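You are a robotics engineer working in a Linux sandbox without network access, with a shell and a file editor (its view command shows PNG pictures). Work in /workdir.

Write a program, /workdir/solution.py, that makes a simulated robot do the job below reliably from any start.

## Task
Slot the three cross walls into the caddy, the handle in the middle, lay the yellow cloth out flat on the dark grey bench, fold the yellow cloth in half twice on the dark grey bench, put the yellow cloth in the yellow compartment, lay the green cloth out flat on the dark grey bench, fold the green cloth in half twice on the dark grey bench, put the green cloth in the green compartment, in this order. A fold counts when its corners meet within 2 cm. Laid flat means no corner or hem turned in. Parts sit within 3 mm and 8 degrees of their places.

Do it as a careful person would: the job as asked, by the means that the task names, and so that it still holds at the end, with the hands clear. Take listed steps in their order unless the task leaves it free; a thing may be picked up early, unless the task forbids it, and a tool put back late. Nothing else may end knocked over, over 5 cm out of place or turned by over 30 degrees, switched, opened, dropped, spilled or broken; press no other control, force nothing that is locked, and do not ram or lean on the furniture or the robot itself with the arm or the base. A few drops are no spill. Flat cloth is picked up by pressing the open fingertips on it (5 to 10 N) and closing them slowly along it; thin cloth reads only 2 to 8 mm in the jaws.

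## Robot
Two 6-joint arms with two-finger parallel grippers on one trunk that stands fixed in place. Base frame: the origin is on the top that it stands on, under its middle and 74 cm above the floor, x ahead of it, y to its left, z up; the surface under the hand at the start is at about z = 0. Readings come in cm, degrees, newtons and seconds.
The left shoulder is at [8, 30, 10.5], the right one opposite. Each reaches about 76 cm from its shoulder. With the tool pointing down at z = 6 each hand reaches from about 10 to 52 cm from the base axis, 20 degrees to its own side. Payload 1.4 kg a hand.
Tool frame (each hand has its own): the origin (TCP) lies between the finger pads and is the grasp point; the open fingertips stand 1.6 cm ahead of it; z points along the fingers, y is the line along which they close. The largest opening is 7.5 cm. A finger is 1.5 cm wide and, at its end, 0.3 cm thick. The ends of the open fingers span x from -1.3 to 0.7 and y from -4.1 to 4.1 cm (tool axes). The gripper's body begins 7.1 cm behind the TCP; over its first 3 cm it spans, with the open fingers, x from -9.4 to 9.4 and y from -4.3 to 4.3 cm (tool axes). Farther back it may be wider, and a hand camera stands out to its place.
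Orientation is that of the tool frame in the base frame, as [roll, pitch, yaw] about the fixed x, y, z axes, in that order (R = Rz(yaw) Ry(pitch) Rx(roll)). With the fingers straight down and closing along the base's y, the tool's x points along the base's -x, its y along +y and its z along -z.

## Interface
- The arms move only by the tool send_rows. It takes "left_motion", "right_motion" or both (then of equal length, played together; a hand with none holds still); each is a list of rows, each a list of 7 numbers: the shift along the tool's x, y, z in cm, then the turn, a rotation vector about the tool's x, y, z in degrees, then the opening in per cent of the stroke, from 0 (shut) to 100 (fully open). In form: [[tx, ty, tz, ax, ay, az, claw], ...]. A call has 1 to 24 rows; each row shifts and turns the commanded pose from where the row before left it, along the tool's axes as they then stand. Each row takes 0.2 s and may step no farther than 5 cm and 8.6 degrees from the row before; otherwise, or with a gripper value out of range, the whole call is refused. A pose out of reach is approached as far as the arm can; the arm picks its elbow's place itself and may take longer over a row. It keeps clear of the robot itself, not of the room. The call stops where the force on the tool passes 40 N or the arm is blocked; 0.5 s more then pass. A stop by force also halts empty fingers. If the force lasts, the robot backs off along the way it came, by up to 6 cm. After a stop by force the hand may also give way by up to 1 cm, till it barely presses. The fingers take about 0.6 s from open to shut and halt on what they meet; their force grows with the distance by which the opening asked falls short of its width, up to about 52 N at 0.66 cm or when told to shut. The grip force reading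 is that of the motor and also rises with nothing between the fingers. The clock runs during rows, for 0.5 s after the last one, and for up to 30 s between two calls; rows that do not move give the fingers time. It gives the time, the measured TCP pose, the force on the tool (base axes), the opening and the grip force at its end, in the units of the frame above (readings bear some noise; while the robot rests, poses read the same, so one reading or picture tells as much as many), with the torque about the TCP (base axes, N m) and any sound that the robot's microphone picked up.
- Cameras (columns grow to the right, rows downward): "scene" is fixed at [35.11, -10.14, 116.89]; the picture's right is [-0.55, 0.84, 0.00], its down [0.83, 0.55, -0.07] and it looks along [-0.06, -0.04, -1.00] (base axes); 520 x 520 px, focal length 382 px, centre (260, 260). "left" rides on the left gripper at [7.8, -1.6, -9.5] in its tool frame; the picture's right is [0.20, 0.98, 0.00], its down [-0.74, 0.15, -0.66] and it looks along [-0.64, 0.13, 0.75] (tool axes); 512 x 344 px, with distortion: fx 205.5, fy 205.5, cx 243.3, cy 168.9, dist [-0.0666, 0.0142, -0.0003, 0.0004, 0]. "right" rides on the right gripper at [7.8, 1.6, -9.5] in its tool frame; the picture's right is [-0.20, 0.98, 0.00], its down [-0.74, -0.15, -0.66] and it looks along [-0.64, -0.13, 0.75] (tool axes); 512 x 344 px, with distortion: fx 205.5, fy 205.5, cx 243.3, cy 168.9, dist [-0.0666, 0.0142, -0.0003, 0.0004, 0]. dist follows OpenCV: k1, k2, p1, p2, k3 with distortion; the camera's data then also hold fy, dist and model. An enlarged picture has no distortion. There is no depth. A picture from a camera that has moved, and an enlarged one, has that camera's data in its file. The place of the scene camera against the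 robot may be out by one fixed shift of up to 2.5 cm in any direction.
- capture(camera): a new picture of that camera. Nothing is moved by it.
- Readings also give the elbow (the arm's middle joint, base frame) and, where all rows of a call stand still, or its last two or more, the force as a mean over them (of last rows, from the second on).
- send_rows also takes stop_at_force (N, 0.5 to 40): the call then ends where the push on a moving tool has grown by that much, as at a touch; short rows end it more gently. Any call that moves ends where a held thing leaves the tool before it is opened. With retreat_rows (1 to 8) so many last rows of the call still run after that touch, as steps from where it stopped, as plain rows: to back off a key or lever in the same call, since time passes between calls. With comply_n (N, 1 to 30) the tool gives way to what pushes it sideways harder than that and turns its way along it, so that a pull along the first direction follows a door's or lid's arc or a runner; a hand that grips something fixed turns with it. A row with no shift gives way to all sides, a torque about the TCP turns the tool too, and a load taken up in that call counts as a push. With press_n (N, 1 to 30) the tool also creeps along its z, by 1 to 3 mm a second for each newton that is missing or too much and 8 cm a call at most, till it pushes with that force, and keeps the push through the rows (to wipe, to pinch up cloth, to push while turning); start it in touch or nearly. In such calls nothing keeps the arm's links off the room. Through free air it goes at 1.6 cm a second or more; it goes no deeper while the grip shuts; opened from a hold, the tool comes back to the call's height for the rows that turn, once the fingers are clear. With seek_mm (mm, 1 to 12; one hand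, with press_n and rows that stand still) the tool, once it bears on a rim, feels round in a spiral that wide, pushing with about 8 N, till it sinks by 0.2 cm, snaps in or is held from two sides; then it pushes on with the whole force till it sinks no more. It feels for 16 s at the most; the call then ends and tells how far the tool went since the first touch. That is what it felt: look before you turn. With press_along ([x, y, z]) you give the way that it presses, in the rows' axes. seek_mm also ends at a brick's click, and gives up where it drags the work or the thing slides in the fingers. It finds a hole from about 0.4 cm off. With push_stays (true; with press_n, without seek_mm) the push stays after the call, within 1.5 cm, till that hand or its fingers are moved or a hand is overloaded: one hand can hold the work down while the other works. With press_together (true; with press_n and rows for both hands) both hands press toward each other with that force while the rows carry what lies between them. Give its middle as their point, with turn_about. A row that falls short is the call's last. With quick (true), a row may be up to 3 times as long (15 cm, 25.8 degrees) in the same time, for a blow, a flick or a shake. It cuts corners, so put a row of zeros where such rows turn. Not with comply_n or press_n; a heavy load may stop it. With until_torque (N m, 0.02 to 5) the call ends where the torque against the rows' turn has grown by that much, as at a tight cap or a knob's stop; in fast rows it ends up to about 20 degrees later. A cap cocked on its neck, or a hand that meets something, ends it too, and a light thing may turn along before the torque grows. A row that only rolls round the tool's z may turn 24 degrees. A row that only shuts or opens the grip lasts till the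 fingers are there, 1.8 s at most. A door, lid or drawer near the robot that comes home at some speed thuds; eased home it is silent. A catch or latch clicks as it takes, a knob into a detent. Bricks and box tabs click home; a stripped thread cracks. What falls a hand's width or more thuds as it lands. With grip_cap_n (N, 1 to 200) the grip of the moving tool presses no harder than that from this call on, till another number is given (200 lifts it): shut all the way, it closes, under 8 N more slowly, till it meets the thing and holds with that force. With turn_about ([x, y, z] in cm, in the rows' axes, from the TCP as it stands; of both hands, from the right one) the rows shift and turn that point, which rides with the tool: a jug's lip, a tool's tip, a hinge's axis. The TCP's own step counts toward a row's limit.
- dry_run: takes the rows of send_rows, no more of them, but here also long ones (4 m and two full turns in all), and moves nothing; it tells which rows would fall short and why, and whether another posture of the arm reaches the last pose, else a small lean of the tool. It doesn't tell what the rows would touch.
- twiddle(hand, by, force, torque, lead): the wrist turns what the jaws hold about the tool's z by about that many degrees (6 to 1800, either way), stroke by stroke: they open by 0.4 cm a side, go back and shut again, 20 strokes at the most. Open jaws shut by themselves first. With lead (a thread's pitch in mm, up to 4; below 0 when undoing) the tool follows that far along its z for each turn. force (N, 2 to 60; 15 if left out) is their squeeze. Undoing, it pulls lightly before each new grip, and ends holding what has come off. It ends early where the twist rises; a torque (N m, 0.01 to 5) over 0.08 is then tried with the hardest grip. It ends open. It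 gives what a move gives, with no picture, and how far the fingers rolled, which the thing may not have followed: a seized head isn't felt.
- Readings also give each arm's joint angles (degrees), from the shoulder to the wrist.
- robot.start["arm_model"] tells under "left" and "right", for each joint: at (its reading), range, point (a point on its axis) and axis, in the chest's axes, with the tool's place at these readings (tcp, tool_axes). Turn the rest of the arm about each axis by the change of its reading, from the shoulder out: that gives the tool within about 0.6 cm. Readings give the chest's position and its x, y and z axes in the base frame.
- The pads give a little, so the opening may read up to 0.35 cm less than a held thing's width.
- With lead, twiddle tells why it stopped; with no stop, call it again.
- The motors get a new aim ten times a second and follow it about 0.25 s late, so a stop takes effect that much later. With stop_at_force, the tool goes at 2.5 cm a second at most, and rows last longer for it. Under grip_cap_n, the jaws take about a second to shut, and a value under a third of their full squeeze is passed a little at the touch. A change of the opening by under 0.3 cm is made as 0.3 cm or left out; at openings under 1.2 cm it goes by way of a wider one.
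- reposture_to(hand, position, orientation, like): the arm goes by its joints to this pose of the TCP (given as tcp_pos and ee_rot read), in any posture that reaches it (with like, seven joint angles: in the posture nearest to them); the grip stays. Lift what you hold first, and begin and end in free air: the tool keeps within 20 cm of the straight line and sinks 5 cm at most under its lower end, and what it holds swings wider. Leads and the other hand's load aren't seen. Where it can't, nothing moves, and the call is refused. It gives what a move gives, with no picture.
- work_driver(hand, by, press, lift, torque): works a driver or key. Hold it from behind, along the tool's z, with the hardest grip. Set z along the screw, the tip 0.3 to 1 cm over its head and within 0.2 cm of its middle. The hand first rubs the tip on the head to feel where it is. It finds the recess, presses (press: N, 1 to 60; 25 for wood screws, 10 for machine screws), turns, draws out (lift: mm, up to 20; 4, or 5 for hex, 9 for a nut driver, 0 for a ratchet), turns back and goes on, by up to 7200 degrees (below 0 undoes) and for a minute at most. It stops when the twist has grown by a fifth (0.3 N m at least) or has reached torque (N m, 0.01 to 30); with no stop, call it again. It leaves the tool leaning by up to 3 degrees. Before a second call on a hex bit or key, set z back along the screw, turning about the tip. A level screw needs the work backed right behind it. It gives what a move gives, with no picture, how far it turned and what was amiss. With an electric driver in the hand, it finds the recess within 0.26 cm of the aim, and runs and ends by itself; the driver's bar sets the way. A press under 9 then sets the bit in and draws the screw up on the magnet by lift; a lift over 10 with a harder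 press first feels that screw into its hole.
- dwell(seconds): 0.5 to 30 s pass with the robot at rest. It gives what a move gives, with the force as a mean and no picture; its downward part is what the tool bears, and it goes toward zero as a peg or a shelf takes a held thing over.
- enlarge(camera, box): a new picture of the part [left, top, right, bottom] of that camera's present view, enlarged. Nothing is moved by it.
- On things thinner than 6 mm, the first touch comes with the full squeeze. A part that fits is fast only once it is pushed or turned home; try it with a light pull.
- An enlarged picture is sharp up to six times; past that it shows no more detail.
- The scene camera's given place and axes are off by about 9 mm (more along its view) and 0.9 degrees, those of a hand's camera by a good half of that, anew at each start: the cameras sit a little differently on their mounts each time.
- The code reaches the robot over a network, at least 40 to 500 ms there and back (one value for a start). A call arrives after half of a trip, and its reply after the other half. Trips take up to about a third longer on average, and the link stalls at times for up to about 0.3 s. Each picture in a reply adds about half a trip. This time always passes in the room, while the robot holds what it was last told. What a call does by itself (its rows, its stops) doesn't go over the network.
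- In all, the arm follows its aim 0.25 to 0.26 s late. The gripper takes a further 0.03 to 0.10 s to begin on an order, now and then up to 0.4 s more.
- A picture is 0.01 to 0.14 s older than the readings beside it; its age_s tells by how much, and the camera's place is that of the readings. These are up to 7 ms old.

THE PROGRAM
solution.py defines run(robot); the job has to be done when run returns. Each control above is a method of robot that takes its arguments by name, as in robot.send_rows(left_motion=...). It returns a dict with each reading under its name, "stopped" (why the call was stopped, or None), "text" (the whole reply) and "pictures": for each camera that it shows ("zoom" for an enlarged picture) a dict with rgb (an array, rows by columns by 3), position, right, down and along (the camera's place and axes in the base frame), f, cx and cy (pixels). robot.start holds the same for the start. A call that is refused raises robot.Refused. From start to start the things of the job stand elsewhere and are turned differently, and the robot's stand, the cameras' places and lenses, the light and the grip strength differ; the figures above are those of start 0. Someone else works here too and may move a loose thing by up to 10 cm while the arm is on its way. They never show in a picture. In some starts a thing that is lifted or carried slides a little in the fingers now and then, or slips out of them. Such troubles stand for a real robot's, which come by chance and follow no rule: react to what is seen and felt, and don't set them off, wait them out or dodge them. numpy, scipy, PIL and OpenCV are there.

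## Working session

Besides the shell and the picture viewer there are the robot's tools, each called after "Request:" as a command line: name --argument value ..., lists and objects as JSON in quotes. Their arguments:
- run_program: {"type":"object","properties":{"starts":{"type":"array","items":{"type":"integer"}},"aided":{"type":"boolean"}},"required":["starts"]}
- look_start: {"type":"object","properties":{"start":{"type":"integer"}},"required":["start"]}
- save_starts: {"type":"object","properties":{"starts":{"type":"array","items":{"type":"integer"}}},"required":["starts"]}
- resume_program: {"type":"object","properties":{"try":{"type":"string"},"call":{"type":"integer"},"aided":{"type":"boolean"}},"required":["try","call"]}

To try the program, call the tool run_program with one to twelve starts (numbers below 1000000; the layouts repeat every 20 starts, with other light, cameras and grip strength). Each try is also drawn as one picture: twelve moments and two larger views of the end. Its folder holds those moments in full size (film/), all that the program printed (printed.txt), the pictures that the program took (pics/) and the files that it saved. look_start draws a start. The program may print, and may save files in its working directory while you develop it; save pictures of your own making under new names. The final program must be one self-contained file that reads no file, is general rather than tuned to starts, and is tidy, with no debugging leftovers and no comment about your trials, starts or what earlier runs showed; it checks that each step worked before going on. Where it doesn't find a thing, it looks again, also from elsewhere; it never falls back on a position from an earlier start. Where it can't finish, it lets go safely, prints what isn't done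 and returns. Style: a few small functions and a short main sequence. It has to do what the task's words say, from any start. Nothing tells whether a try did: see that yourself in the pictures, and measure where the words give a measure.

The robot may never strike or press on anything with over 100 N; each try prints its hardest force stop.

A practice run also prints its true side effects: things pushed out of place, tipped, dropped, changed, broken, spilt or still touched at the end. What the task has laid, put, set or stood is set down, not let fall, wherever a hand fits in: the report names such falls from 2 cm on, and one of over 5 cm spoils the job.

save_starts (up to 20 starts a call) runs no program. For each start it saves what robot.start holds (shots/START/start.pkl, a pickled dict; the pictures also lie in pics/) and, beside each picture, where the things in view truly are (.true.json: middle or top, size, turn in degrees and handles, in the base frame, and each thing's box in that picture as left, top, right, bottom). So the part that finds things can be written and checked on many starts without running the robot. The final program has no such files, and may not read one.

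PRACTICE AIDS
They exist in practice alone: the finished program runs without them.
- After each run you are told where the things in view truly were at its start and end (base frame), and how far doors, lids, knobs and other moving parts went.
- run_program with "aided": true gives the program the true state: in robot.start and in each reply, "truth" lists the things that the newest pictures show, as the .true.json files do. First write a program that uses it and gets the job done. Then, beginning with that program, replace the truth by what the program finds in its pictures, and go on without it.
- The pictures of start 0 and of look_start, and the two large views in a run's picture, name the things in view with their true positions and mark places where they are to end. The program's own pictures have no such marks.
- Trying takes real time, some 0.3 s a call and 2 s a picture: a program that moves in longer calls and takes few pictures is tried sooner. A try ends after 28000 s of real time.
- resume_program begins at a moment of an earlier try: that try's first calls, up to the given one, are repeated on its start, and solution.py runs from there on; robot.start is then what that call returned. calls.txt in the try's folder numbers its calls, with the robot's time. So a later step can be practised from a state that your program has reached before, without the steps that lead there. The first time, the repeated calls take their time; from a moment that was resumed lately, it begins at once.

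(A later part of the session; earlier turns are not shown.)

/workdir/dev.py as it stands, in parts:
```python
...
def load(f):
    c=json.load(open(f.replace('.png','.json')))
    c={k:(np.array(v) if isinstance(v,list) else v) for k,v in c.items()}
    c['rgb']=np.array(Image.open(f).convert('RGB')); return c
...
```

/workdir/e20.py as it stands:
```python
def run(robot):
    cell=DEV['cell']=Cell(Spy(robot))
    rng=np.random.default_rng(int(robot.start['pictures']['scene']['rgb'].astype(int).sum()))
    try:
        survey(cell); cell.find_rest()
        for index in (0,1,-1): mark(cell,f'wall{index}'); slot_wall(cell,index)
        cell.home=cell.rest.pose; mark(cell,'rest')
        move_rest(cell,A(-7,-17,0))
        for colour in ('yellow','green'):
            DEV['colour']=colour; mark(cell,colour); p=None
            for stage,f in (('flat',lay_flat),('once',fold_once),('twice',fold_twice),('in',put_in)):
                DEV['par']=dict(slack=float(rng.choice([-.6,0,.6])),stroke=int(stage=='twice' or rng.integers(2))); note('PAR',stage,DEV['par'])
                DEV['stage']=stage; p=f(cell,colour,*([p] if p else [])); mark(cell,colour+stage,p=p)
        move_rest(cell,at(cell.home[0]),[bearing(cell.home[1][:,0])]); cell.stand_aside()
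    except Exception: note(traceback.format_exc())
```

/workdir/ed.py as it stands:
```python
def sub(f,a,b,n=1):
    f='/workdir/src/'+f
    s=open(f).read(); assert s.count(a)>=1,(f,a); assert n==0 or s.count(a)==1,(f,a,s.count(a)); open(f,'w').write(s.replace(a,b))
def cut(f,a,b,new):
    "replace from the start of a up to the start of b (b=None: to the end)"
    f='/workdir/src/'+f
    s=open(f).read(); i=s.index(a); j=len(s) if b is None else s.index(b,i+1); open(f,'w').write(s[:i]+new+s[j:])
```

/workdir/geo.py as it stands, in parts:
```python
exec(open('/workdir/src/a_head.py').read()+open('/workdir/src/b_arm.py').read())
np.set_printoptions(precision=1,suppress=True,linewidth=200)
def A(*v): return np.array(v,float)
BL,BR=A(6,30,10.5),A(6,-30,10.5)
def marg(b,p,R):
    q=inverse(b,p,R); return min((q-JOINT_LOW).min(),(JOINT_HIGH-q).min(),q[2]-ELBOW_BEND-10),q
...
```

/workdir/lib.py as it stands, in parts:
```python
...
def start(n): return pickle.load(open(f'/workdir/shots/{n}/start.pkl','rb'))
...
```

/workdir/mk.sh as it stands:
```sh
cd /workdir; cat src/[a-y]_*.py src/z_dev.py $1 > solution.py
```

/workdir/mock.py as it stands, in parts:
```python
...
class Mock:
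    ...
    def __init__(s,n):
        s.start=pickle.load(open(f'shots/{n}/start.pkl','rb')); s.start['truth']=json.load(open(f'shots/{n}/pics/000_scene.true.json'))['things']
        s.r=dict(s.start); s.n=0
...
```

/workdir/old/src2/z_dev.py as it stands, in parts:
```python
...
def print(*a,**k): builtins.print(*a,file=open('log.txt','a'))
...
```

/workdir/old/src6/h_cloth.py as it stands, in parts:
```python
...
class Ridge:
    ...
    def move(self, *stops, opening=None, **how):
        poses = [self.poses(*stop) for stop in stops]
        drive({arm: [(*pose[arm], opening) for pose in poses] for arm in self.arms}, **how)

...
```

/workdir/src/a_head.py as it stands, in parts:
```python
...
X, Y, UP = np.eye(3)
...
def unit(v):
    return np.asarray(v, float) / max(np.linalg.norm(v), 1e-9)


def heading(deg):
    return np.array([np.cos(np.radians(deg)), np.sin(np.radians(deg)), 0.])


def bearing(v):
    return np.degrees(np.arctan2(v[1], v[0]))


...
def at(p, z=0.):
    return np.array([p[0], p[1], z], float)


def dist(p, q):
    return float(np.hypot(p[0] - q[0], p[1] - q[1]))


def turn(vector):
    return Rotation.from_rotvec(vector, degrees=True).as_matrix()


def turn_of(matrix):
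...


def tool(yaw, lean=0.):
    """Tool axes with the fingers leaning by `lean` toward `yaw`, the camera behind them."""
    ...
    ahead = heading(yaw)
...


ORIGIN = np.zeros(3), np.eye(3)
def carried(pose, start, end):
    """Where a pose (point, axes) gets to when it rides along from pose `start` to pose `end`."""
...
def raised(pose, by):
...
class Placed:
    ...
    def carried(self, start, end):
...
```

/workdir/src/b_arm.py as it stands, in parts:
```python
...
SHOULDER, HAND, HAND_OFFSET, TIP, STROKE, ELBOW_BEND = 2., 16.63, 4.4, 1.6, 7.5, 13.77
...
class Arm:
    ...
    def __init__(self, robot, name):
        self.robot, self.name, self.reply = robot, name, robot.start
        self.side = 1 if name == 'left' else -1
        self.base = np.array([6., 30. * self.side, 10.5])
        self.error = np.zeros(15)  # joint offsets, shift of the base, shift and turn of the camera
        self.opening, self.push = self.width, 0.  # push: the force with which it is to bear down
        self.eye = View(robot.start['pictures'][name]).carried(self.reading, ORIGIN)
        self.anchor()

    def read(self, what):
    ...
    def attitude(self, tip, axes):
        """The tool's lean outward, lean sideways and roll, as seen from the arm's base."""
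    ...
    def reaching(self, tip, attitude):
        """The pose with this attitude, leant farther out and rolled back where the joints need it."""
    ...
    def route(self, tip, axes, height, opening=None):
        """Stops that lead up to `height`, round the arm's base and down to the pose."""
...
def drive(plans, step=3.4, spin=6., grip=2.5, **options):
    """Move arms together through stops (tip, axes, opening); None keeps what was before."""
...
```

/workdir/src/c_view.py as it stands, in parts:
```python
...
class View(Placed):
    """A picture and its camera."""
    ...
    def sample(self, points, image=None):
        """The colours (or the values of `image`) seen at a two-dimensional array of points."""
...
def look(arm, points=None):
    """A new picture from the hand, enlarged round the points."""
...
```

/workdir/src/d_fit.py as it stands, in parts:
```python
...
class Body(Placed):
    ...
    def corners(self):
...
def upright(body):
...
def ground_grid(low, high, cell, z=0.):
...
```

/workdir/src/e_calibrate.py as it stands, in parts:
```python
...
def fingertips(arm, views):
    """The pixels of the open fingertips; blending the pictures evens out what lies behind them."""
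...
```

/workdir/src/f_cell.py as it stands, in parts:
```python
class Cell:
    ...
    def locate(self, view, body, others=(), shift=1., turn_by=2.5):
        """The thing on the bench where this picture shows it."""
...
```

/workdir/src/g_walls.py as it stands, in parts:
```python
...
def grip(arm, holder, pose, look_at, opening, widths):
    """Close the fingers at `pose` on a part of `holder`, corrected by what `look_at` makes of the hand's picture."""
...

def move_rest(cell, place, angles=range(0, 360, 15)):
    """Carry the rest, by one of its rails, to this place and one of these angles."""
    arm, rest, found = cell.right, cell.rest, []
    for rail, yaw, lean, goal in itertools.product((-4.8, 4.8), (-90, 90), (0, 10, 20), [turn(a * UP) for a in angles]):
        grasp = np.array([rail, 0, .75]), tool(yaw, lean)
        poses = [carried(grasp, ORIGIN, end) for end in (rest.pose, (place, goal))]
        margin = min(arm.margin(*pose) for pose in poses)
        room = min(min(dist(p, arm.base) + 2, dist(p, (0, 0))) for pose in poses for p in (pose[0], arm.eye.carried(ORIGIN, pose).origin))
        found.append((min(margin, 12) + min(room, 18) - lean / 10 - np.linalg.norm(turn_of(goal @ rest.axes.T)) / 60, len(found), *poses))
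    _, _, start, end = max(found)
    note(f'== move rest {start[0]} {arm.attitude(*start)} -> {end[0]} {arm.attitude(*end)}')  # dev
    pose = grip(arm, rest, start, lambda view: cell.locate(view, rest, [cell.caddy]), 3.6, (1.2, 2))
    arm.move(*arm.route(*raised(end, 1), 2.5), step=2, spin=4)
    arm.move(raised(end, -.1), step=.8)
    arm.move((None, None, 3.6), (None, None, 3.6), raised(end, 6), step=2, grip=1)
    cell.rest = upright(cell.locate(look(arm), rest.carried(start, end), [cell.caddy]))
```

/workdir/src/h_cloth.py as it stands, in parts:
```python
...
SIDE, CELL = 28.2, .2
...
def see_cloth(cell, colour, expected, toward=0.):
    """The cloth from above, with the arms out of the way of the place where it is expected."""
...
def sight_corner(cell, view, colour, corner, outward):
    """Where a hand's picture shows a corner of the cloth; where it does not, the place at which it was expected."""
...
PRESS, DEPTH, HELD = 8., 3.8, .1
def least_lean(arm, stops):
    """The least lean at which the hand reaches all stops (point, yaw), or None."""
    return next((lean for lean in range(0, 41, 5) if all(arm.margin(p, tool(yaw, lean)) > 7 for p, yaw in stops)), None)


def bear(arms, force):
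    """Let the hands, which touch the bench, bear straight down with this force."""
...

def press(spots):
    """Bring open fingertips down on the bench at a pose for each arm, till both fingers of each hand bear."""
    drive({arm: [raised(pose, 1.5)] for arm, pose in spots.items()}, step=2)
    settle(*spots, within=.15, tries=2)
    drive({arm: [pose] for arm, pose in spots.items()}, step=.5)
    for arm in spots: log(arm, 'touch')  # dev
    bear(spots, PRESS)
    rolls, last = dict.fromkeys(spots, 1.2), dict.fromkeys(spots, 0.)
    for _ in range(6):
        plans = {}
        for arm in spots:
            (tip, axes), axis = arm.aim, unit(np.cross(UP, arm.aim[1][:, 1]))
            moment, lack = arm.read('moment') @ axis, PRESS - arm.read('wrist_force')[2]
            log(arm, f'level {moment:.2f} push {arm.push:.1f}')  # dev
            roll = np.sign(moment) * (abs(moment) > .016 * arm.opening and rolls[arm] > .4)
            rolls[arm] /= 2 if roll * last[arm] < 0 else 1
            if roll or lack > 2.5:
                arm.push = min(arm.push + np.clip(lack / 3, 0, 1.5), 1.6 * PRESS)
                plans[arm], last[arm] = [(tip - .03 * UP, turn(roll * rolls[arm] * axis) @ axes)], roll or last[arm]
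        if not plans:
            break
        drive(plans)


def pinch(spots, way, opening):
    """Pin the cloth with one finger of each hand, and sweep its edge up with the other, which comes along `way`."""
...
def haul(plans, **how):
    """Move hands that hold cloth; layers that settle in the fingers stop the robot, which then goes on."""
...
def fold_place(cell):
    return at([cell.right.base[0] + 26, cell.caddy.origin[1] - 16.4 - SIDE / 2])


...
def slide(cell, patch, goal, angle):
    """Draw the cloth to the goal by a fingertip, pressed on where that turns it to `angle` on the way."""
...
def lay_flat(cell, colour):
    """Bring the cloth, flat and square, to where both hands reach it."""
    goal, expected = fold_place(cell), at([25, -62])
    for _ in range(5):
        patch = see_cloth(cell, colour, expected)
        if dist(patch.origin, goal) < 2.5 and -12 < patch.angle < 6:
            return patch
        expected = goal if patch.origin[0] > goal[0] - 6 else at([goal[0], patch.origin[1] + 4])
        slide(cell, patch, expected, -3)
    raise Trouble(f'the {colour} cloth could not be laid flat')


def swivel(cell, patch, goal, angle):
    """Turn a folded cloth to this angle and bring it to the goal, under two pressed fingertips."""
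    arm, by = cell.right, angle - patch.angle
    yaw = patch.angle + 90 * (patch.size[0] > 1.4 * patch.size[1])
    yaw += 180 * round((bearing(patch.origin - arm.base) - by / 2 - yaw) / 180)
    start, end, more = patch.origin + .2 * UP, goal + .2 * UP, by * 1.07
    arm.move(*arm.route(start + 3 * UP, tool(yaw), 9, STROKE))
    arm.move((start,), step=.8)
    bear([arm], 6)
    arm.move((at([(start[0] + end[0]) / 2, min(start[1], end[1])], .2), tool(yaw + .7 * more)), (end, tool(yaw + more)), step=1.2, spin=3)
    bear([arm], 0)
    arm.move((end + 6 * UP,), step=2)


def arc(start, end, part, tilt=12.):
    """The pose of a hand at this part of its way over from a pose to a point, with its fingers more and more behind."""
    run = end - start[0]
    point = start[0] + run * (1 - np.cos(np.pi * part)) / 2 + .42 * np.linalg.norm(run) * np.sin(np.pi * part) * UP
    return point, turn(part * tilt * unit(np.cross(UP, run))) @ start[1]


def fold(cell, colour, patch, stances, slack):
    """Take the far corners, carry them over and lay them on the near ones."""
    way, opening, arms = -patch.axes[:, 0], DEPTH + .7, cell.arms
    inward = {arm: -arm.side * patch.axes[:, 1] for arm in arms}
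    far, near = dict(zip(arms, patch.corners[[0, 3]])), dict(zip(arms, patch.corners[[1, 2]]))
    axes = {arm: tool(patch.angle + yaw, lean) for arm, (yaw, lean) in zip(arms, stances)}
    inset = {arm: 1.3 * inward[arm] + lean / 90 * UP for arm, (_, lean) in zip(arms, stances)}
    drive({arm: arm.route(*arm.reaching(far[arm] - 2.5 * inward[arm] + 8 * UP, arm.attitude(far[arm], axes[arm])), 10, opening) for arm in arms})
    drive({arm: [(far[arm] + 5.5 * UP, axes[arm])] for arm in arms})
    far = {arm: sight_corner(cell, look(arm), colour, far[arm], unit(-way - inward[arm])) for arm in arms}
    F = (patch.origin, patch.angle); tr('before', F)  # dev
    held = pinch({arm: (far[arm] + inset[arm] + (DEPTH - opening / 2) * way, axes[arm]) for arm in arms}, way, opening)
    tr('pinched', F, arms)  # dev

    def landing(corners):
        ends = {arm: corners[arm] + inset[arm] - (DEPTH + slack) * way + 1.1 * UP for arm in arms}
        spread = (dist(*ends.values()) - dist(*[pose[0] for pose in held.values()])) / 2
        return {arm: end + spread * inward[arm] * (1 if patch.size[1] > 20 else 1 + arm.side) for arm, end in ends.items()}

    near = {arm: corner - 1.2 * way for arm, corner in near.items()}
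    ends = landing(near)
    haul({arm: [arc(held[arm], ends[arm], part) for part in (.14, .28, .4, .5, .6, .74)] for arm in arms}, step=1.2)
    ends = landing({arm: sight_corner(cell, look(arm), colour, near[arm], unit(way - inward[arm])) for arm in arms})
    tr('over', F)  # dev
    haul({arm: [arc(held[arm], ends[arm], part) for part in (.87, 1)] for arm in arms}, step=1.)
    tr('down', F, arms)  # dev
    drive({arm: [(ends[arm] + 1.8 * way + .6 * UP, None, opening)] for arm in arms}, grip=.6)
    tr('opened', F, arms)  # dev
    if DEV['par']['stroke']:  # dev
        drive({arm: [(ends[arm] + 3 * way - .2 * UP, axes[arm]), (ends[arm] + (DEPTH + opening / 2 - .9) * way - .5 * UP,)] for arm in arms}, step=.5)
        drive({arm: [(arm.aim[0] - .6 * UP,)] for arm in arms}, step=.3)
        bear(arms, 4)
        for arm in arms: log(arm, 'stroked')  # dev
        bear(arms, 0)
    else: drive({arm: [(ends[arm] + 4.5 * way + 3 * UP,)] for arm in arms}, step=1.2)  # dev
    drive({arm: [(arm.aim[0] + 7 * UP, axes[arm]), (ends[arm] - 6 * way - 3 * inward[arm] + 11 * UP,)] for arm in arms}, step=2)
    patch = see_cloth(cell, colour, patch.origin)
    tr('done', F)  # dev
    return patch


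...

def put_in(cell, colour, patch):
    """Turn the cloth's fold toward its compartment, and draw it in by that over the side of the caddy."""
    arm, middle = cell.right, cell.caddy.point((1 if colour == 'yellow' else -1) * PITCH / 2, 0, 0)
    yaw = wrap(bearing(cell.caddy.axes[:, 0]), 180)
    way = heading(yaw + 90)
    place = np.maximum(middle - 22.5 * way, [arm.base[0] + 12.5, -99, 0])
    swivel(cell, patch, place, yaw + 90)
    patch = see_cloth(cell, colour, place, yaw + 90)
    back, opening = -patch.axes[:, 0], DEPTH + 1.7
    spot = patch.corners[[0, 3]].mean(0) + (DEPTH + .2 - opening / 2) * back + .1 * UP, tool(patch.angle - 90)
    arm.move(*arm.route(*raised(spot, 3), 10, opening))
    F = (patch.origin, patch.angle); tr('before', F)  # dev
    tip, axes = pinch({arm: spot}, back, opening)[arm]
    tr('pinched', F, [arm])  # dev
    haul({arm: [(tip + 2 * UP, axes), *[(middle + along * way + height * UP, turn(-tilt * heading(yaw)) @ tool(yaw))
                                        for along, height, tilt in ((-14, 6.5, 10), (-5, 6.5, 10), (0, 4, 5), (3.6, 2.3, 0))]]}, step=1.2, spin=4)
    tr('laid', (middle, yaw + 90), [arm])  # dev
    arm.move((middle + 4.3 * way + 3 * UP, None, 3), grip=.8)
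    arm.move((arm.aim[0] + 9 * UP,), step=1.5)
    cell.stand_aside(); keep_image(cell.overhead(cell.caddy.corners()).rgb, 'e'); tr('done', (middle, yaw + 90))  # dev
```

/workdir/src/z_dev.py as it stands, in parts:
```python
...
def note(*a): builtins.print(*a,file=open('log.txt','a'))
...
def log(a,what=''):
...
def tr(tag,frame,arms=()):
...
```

```bash
cd /workdir && cat > t24.py <<'E'
from geo import *
def ll(b,p,yaw,need=4):
    for lean in range(-10,46,1):
        if marg(b,p,tool(yaw,lean))[0]>need: return lean
    return 99
for th in (-10,0,10):
  print('theta',th,'least lean at z=0/z=5 ; columns x=36..48')
  for y in (-8,-10,-12,-14):
    print(y,[ (ll(BL,A(x,y,0),th-90),ll(BL,A(x,y,5),th-90)) for x in range(36,49,2)])
print('mid arc z=11',[ (x,ll(BL,A(x,-11,11),-90)) for x in range(18,45,4)])
for yaw in (-90,90):
  for x in (13,15,17,19,22,42): print(yaw,x,marg(BR,A(x,-36,0),tool(yaw,5)),marg(BR,A(x,-36,9),tool(yaw,5))[0].round(1))
E
python3 t24.py
```

```text
theta -10 least lean at z=0/z=5 ; columns x=36..48
-8 [(3, 10), (6, 13), (11, 18), (16, 23), (21, 29), (28, 35), (35, 42)]
-10 [(8, 14), (12, 18), (16, 22), (21, 27), (26, 33), (33, 39), (39, 99)]
-12 [(13, 19), (17, 23), (21, 27), (26, 32), (31, 37), (37, 43), (44, 99)]
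-14 [(18, 23), (21, 27), (26, 31), (30, 36), (36, 41), (42, 99), (99, 99)]
theta 0 least lean at z=0/z=5 ; columns x=36..48
-8 [(3, 9), (7, 12), (11, 16), (15, 20), (19, 25), (24, 30), (29, 35)]
-10 [(8, 13), (11, 17), (15, 20), (19, 24), (23, 29), (28, 33), (33, 38)]
-12 [(12, 17), (16, 21), (19, 24), (23, 28), (27, 32), (32, 37), (37, 42)]
-14 [(17, 21), (20, 25), (23, 28), (27, 32), (31, 36), (36, 40), (40, 45)]
theta 10 least lean at z=0/z=5 ; columns x=36..48
-8 [(4, 9), (7, 12), (11, 15), (14, 19), (18, 23), (22, 27), (26, 31)]
-10 [(8, 13), (11, 16), (14, 19), (18, 22), (22, 26), (25, 30), (29, 34)]
-12 [(12, 17), (15, 20), (18, 23), (22, 26), (25, 29), (29, 33), (33, 37)]
-14 [(16, 20), (19, 23), (22, 26), (25, 29), (29, 33), (32, 36), (36, 40)]
mid arc z=11 [(18, 8), (22, 10), (26, 12), (30, 16), (34, 20), (38, 27), (42, 34)]
-90 13 (np.float64(21.320483198318186), array([-51.5, -36.9, 153.7,  59.3,  -3.1,  38.4])) 7.5
-90 15 (np.float64(23.057533669052106), array([-44.3, -32.4, 151.9,  56.9,  -3.6,  45.6])) 9.2
-90 17 (np.float64(25.197277349906017), array([-38.6, -27.7, 149.8,  54.7,  -3.9,  51.3])) 11.0
-90 19 (np.float64(27.708027315751167), array([-34.1, -22.9, 147.3,  52.8,  -4.1,  55.8])) 12.6
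-90 22 (np.float64(32.09699350268389), array([-28.8, -15.9, 142.9,  50.6,  -4.4,  61.1])) 14.8
-90 42 (np.float64(32.61927312172509), array([-13.7,  25. ,  98.4,  55.4,  -4.9,  76.2])) 13.2
90 13 (np.float64(3.3121814546768604), array([ -24.6,  -46.3,  156.5,   72. ,    4.5, -114.7])) -3.4
90 15 (np.float64(8.326125709009872), array([ -19.6,  -40.1,  154.7,   67. ,    4.7, -109.7])) 0.3
90 17 (np.float64(11.694183285099811), array([ -16.2,  -33.9,  152.6,   62.8,    4.8, -106.3])) 3.5
90 19 (np.float64(14.09724818672909), array([ -13.9,  -28.1,  150. ,   59.3,    4.9, -103.9])) 6.4
90 22 (np.float64(16.62866211318527), array([ -11.3,  -19.8,  145.5,   55.4,    4.9, -101.4])) 10.0
90 42 (np.float64(22.89222688078445), array([ -5.1,  23.6, 100.5,  56.4,   5. , -95.1])) 12.2
```

```bash
cd /workdir && cat > t25.py <<'E'
import pickle,cv2
exec(open('/workdir/src/a_head.py').read()+open('/workdir/src/b_arm.py').read()+open('/workdir/src/c_view.py').read()+open('/workdir/src/d_fit.py').read())
ims=[]
for n in (2,0):
    s=pickle.load(open(f'shots/{n}/start.pkl','rb')); v=View(s['pictures']['scene'])
    g=ground_grid((-35,-102),(62,45),.2)[::-1,::-1]; im=v.sample(g).copy()
    for x in range(-30,61,10): cv2.line(im,(0,int((61.8-x)/.2)),(12,int((61.8-x)/.2)),(255,0,0)); cv2.putText(im,str(x),(14,int((61.8-x)/.2)+4),0,.35,(255,0,0))
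    for y in range(-100,41,10): cv2.line(im,(int((44.8-y)/.2),0),(int((44.8-y)/.2),12),(255,0,0)); cv2.putText(im,str(y),(int((44.8-y)/.2)-10,24),0,.35,(255,0,0))
    ims.append(im)
cv2.imwrite('v/m.png',np.hstack(ims)[...,::-1])
E
python3 t25.py; ls runs/048_start4/film | tail -3
```

```text
09_145s.png
10_162s.png
11_185s.png
```

View /workdir/v/m.png

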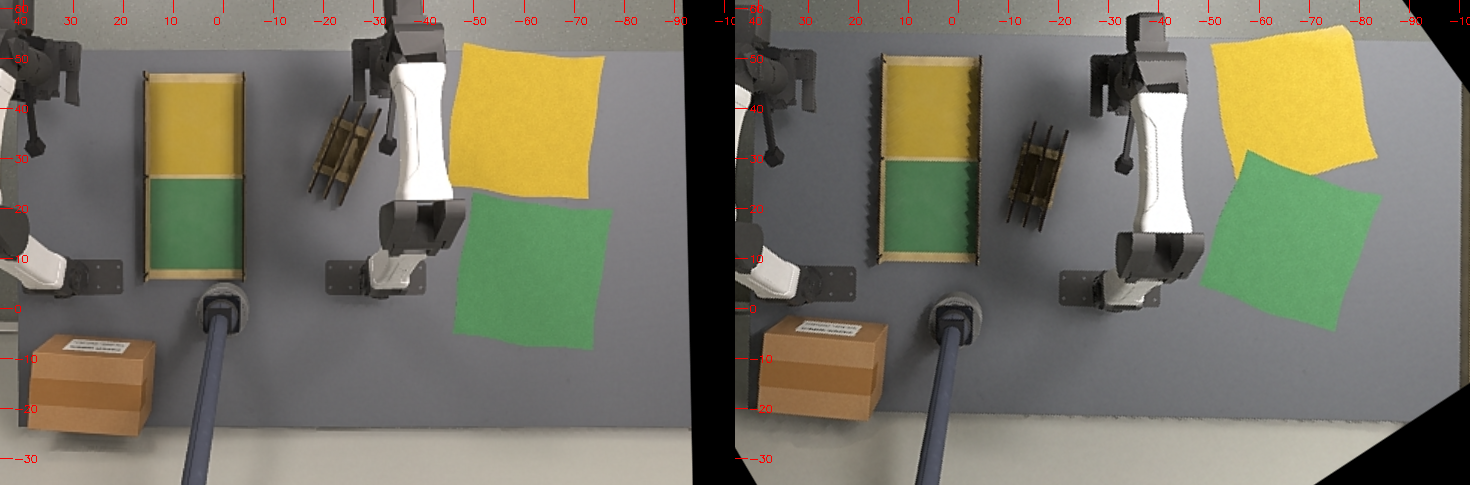

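View /workdir/runs/048_start4/film.png

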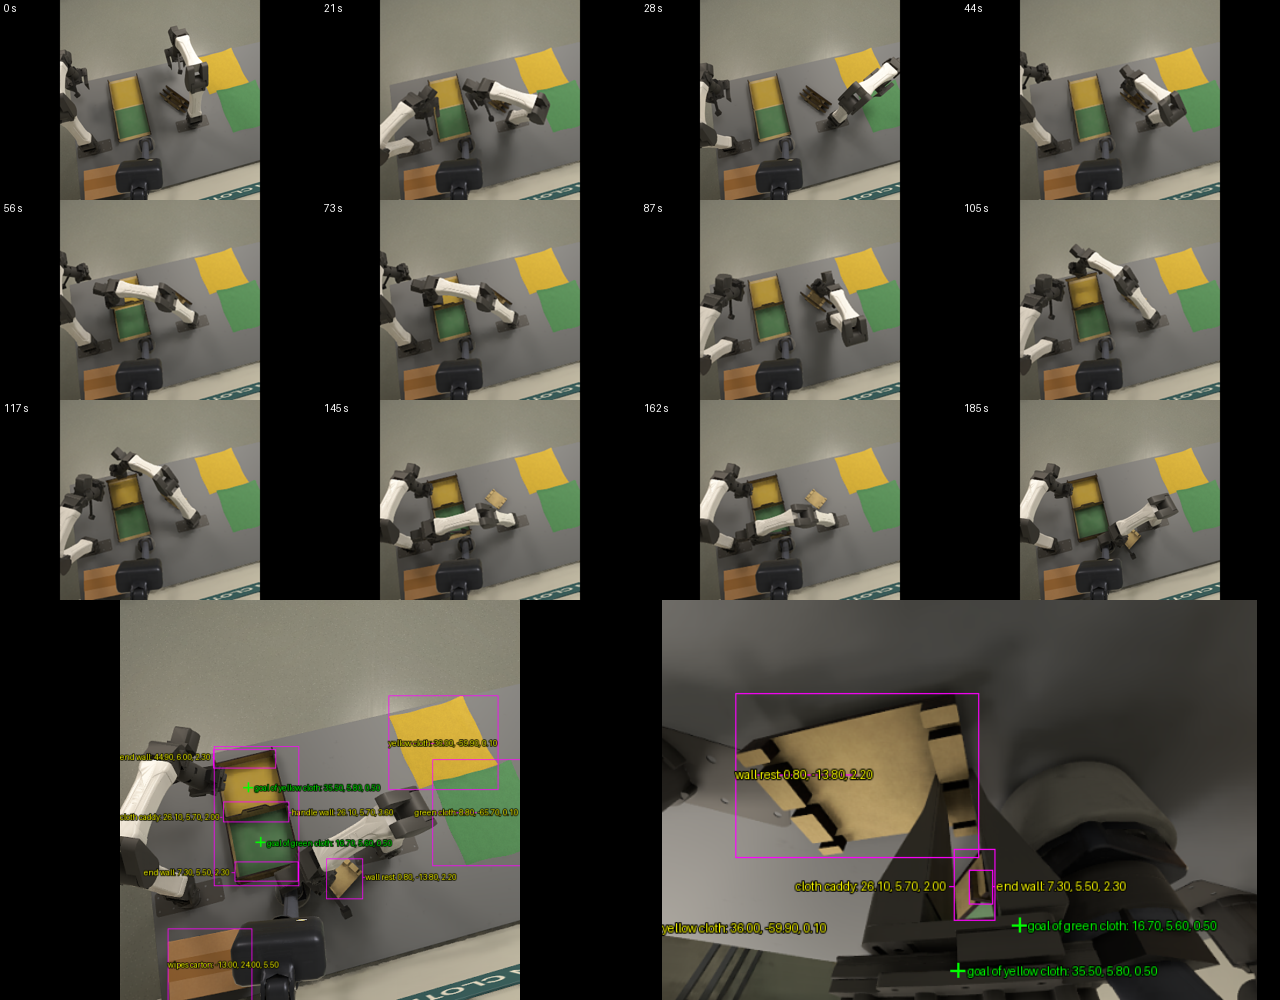

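```bash
cd /workdir && PYTHONPATH=. python3 - <<'E'
from ed import *
cut('g_walls.py','def move_rest',None,'''def move_rest(cell, place, angles=range(0, 360, 15)):
    """Carry the rest, by one of its rails, to this place and one of these angles."""
    arm, rest, found = cell.right, cell.rest, []
    for rail, yaw, lean, goal in itertools.product((-4.8, 4.8), (-90, 90), (0, 10, 20), [turn(a * UP) for a in angles]):
        grasp = np.array([rail, 0, .75]), tool(yaw, lean)
        poses = [carried(grasp, ORIGIN, end) for end in (rest.pose, (place, goal))]
        margin = min(arm.margin(*pose) for pose in poses)
        room = min(min(dist(p, arm.base) + 2, dist(p, (0, 0))) for pose in poses for p in (pose[0], arm.eye.carried(ORIGIN, pose).origin))
        behind = [pose for pose in poses if pose[0][0] < arm.base[0]]
        if all(dist(pose[0], arm.base) < 17 for pose in behind):
            found.append((min(margin, 12) + min(room, 18) - lean / 10 - np.linalg.norm(turn_of(goal @ rest.axes.T)) / 60, len(found), *poses, behind))
    _, _, start, end, behind = max(found)
    past_pole = [arm.reaching(at(arm.base + radius * heading(angle), 5.4), arm.attitude(*pose))
                 for pose in behind for radius, angle in ((21, 35), (14.5, 65), (14, 100))]
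    note(f'== move rest {start[0]} {arm.attitude(*start)} -> {end[0]} {arm.attitude(*end)}')  # dev
    pose = grip(arm, rest, start, lambda view: cell.locate(view, rest, [cell.caddy]), 3.6, (1.2, 2))
    height = 4.6 if behind else 1.5
    arm.move(raised(pose, height), *past_pole[::1 if end[0][0] < start[0][0] else -1], raised(end, height), raised(end, 1), step=2, spin=4)
    arm.move(raised(end, -.1), step=.8)
    arm.move((None, None, 3.6), (None, None, 3.6), raised(end, 6), step=2, grip=1)
    cell.rest = upright(cell.locate(look(arm), rest.carried(start, end), [cell.caddy]))
''')
sub('h_cloth.py','''    return next((lean for lean in range(0, 41, 5) if all(arm.margin(p, tool(yaw, lean)) > 7 for p, yaw in stops)), None)''',
'''    return next((lean for lean in range(5, 31) if all(arm.margin(p, tool(yaw, lean)) > 4 for p, yaw in stops)), 30)''')
sub('h_cloth.py','cell.right.base[0] + 26, cell.caddy.origin[1] - 16.4 - SIDE / 2','cell.right.base[0] + 24.7, cell.caddy.origin[1] - 14 - SIDE / 2')
sub('h_cloth.py','''        if dist(patch.origin, goal) < 2.5 and -12 < patch.angle < 6:
            return patch
        expected = goal if patch.origin[0] > goal[0] - 6 else at([goal[0], patch.origin[1] + 4])
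        slide(cell, patch, expected, -3)
''','''        if dist(patch.origin, goal) < 1.5 and -4 < patch.angle < 8:
            return patch
        expected = goal if patch.origin[0] > goal[0] - 6 else at([goal[0], patch.origin[1] + 4])
        (slide if dist(patch.origin, goal) > 6 else swivel)(cell, patch, expected, 2)
''')
cut('h_cloth.py','def swivel','def fold(cell','''def swivel(cell, patch, goal, angle):
    """Turn a cloth to this angle and bring it to the goal, under two pressed fingertips."""
    arm, by = cell.right, angle - patch.angle
    yaw = patch.angle + 90 * (patch.size[0] > 1.4 * patch.size[1])
    yaw += 180 * round((bearing(patch.origin - arm.base) - by / 2 - yaw) / 180)
    arm.move(*arm.route(patch.origin + 3 * UP, tool(yaw), 9, STROKE))
    press({arm: (patch.origin + .1 * UP, tool(yaw))})
    (start, axes), more = arm.aim, by * 1.04
    arm.move((at([(start[0] + goal[0]) / 2, min(start[1], goal[1])], start[2]), turn(.8 * more * UP) @ axes),
             (at(goal, start[2]), turn(more * UP) @ axes), step=1.2, spin=3)
    log(arm, f'swivelled {by:.0f}')  # dev
    bear([arm], 0)
    arm.move((goal + 6 * UP,), step=2)


def arc(start, end, part):
    """The pose of a hand at this part of its way over from one pose to another."""
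    run = end[0] - start[0]
    point = start[0] + run * (1 - np.cos(np.pi * part)) / 2 + .42 * np.linalg.norm(run) * np.sin(np.pi * part) * UP
    return point, turn(part * turn_of(end[1] @ start[1].T)) @ start[1]


''')
cut('h_cloth.py','def fold(cell','def put_in','''def fold(cell, colour, patch, stances, slack):
    """Take the far corners, carry them over and lay them on the near ones; a stance is a yaw and a first and last lean."""
    way, opening, arms = -patch.axes[:, 0], DEPTH + .7, cell.arms
    inward = {arm: -arm.side * patch.axes[:, 1] for arm in arms}
    far, near = dict(zip(arms, patch.corners[[0, 3]])), dict(zip(arms, patch.corners[[1, 2]]))
    axes, last = ({arm: tool(patch.angle + stance[0], stance[k]) for arm, stance in zip(arms, stances)} for k in (1, 2))
    inset = {arm: 1.3 * inward[arm] + stance[1] / 90 * UP for arm, stance in zip(arms, stances)}
    drive({arm: arm.route(*arm.reaching(far[arm] - 2.5 * inward[arm] + 8 * UP, arm.attitude(far[arm], axes[arm])), 10, opening) for arm in arms})
    drive({arm: [arm.reaching(far[arm] + 5.5 * UP, arm.attitude(far[arm], axes[arm]))] for arm in arms})
    far = {arm: sight_corner(cell, look(arm), colour, far[arm], unit(-way - inward[arm])) for arm in arms}
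    F = DEV['F'] = (patch.origin, patch.angle); tr('before', F); note('  stances', stances)  # dev
    held = pinch({arm: (far[arm] + inset[arm] + (DEPTH - opening / 2) * way, axes[arm]) for arm in arms}, way, opening)
    tr('pinched', F, arms)  # dev

    def landing(corners):
        ends = {arm: corners[arm] + inset[arm] - (DEPTH + slack) * way + 1.1 * UP for arm in arms}
        spread = (dist(*ends.values()) - dist(*[pose[0] for pose in held.values()])) / 2
        return {arm: (end + spread * inward[arm] * (1 if patch.size[1] > 20 else 1 + arm.side), turn(12 * np.cross(UP, way)) @ last[arm])
                for arm, end in ends.items()}

    near = {arm: corner - 1.2 * way for arm, corner in near.items()}
    ends = landing(near)
    haul({arm: [arc(held[arm], ends[arm], part) for part in (.14, .28, .4, .5, .6, .74)] for arm in arms}, step=1.2)
    ends = landing({arm: sight_corner(cell, look(arm), colour, near[arm], unit(way - inward[arm])) for arm in arms})
    tr('over', F)  # dev
    haul({arm: [arc(held[arm], ends[arm], part) for part in (.87, 1)] for arm in arms}, step=1.)
    tr('down', F, arms)  # dev
    ends = {arm: end[0] for arm, end in ends.items()}
    drive({arm: [(ends[arm] + 1.8 * way + .6 * UP, None, opening)] for arm in arms}, grip=.6)
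    tr('opened', F, arms)  # dev
    if DEV['par']['stroke']:  # dev
        drive({arm: [(ends[arm] + 3 * way - .2 * UP, last[arm]), (ends[arm] + (DEPTH + opening / 2 - .9) * way - .5 * UP,)] for arm in arms}, step=.5)
        drive({arm: [(arm.aim[0] - .6 * UP,)] for arm in arms}, step=.3)
        bear(arms, 4)
        for arm in arms: log(arm, 'stroked')  # dev
        bear(arms, 0)
    else: drive({arm: [(ends[arm] + 3.5 * way + 3 * UP,)] for arm in arms}, step=1.2)  # dev
    drive({arm: [(arm.aim[0] + 5 * UP, last[arm]), (ends[arm] - 6 * way - 3 * inward[arm] + 11 * UP,)] for arm in arms}, step=2)
    patch = see_cloth(cell, colour, patch.origin)
    tr('done', F)  # dev
    return patch


def fold_once(cell, colour, patch):
    lean = least_lean(cell.left, [(patch.corners[0] + patch.axes @ [-1.5, -1.3, 2], patch.angle - 90)])
    return fold(cell, colour, patch, [(-90, lean, 10), (-90, 5, 5)], DEV['par']['slack'])


def fold_twice(cell, colour, patch):
    place = at([cell.right.base[0] + 26, cell.caddy.origin[1] - 22.5])
    for _ in range(3):
        swivel(cell, patch, place, 90 * (patch.size[1] > patch.size[0]))
        patch = see_cloth(cell, colour, place)
        if abs(patch.angle) < 8 and dist(patch.origin, place) < 2:
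            break
    return fold(cell, colour, patch, [(-90, 26, 26), (90, 30, 30)], DEV['par']['slack'])


''')
sub('h_cloth.py','''    press(spots)
    shut =''','''    press(spots)
    tr('pressed', DEV['F'], spots)  # dev
    shut =''')
sub('h_cloth.py',"    F = (patch.origin, patch.angle); tr('before', F)  # dev","    F = DEV['F'] = (patch.origin, patch.angle); tr('before', F)  # dev")
E
sed -i "s/stroke=int(stage=='twice' or rng.integers(2))/stroke=int(stage=='twice')/" e20.py
bash mk.sh e20.py; for s in 0 2 4 5 7; do ANG=$((s-3)) python3 mockc.py 230 $s 2>&1 | tail -4 | cut -c1-200; done
```

```text
## greentwice call 220 t=399.8
## greenin call 260 t=477.4
== move rest [ -2.84 -19.4    0.75] [-0.    0.   69.84] -> [ 31.56 -16.72   0.75] [ -0.     0.   -47.09]

## greentwice call 220 t=401.0
## greenin call 260 t=479.0
== move rest [ -2.84 -19.4    0.75] [-0.    0.   69.84] -> [ 36.06 -25.47   0.75] [ -0.     0.   -58.67]

## greentwice call 221 t=404.4
## greenin call 261 t=481.8
== move rest [ -2.84 -19.4    0.75] [-0.    0.   69.84] -> [ 26.66 -22.6    0.75] [  -0.      0.   -107.24]

## greentwice call 221 t=407.0
## greenin call 261 t=484.4
== move rest [ -2.84 -19.4    0.75] [-0.    0.   69.84] -> [ 34.5  -16.47   0.75] [  -0.     0.  -101.3]

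## greentwice call 221 t=406.2
## greenin call 261 t=484.4
== move rest [ -2.84 -19.4    0.75] [-0.    0.   69.84] -> [ 28.71 -11.25   0.75] [ -0.     0.   -85.19]
```

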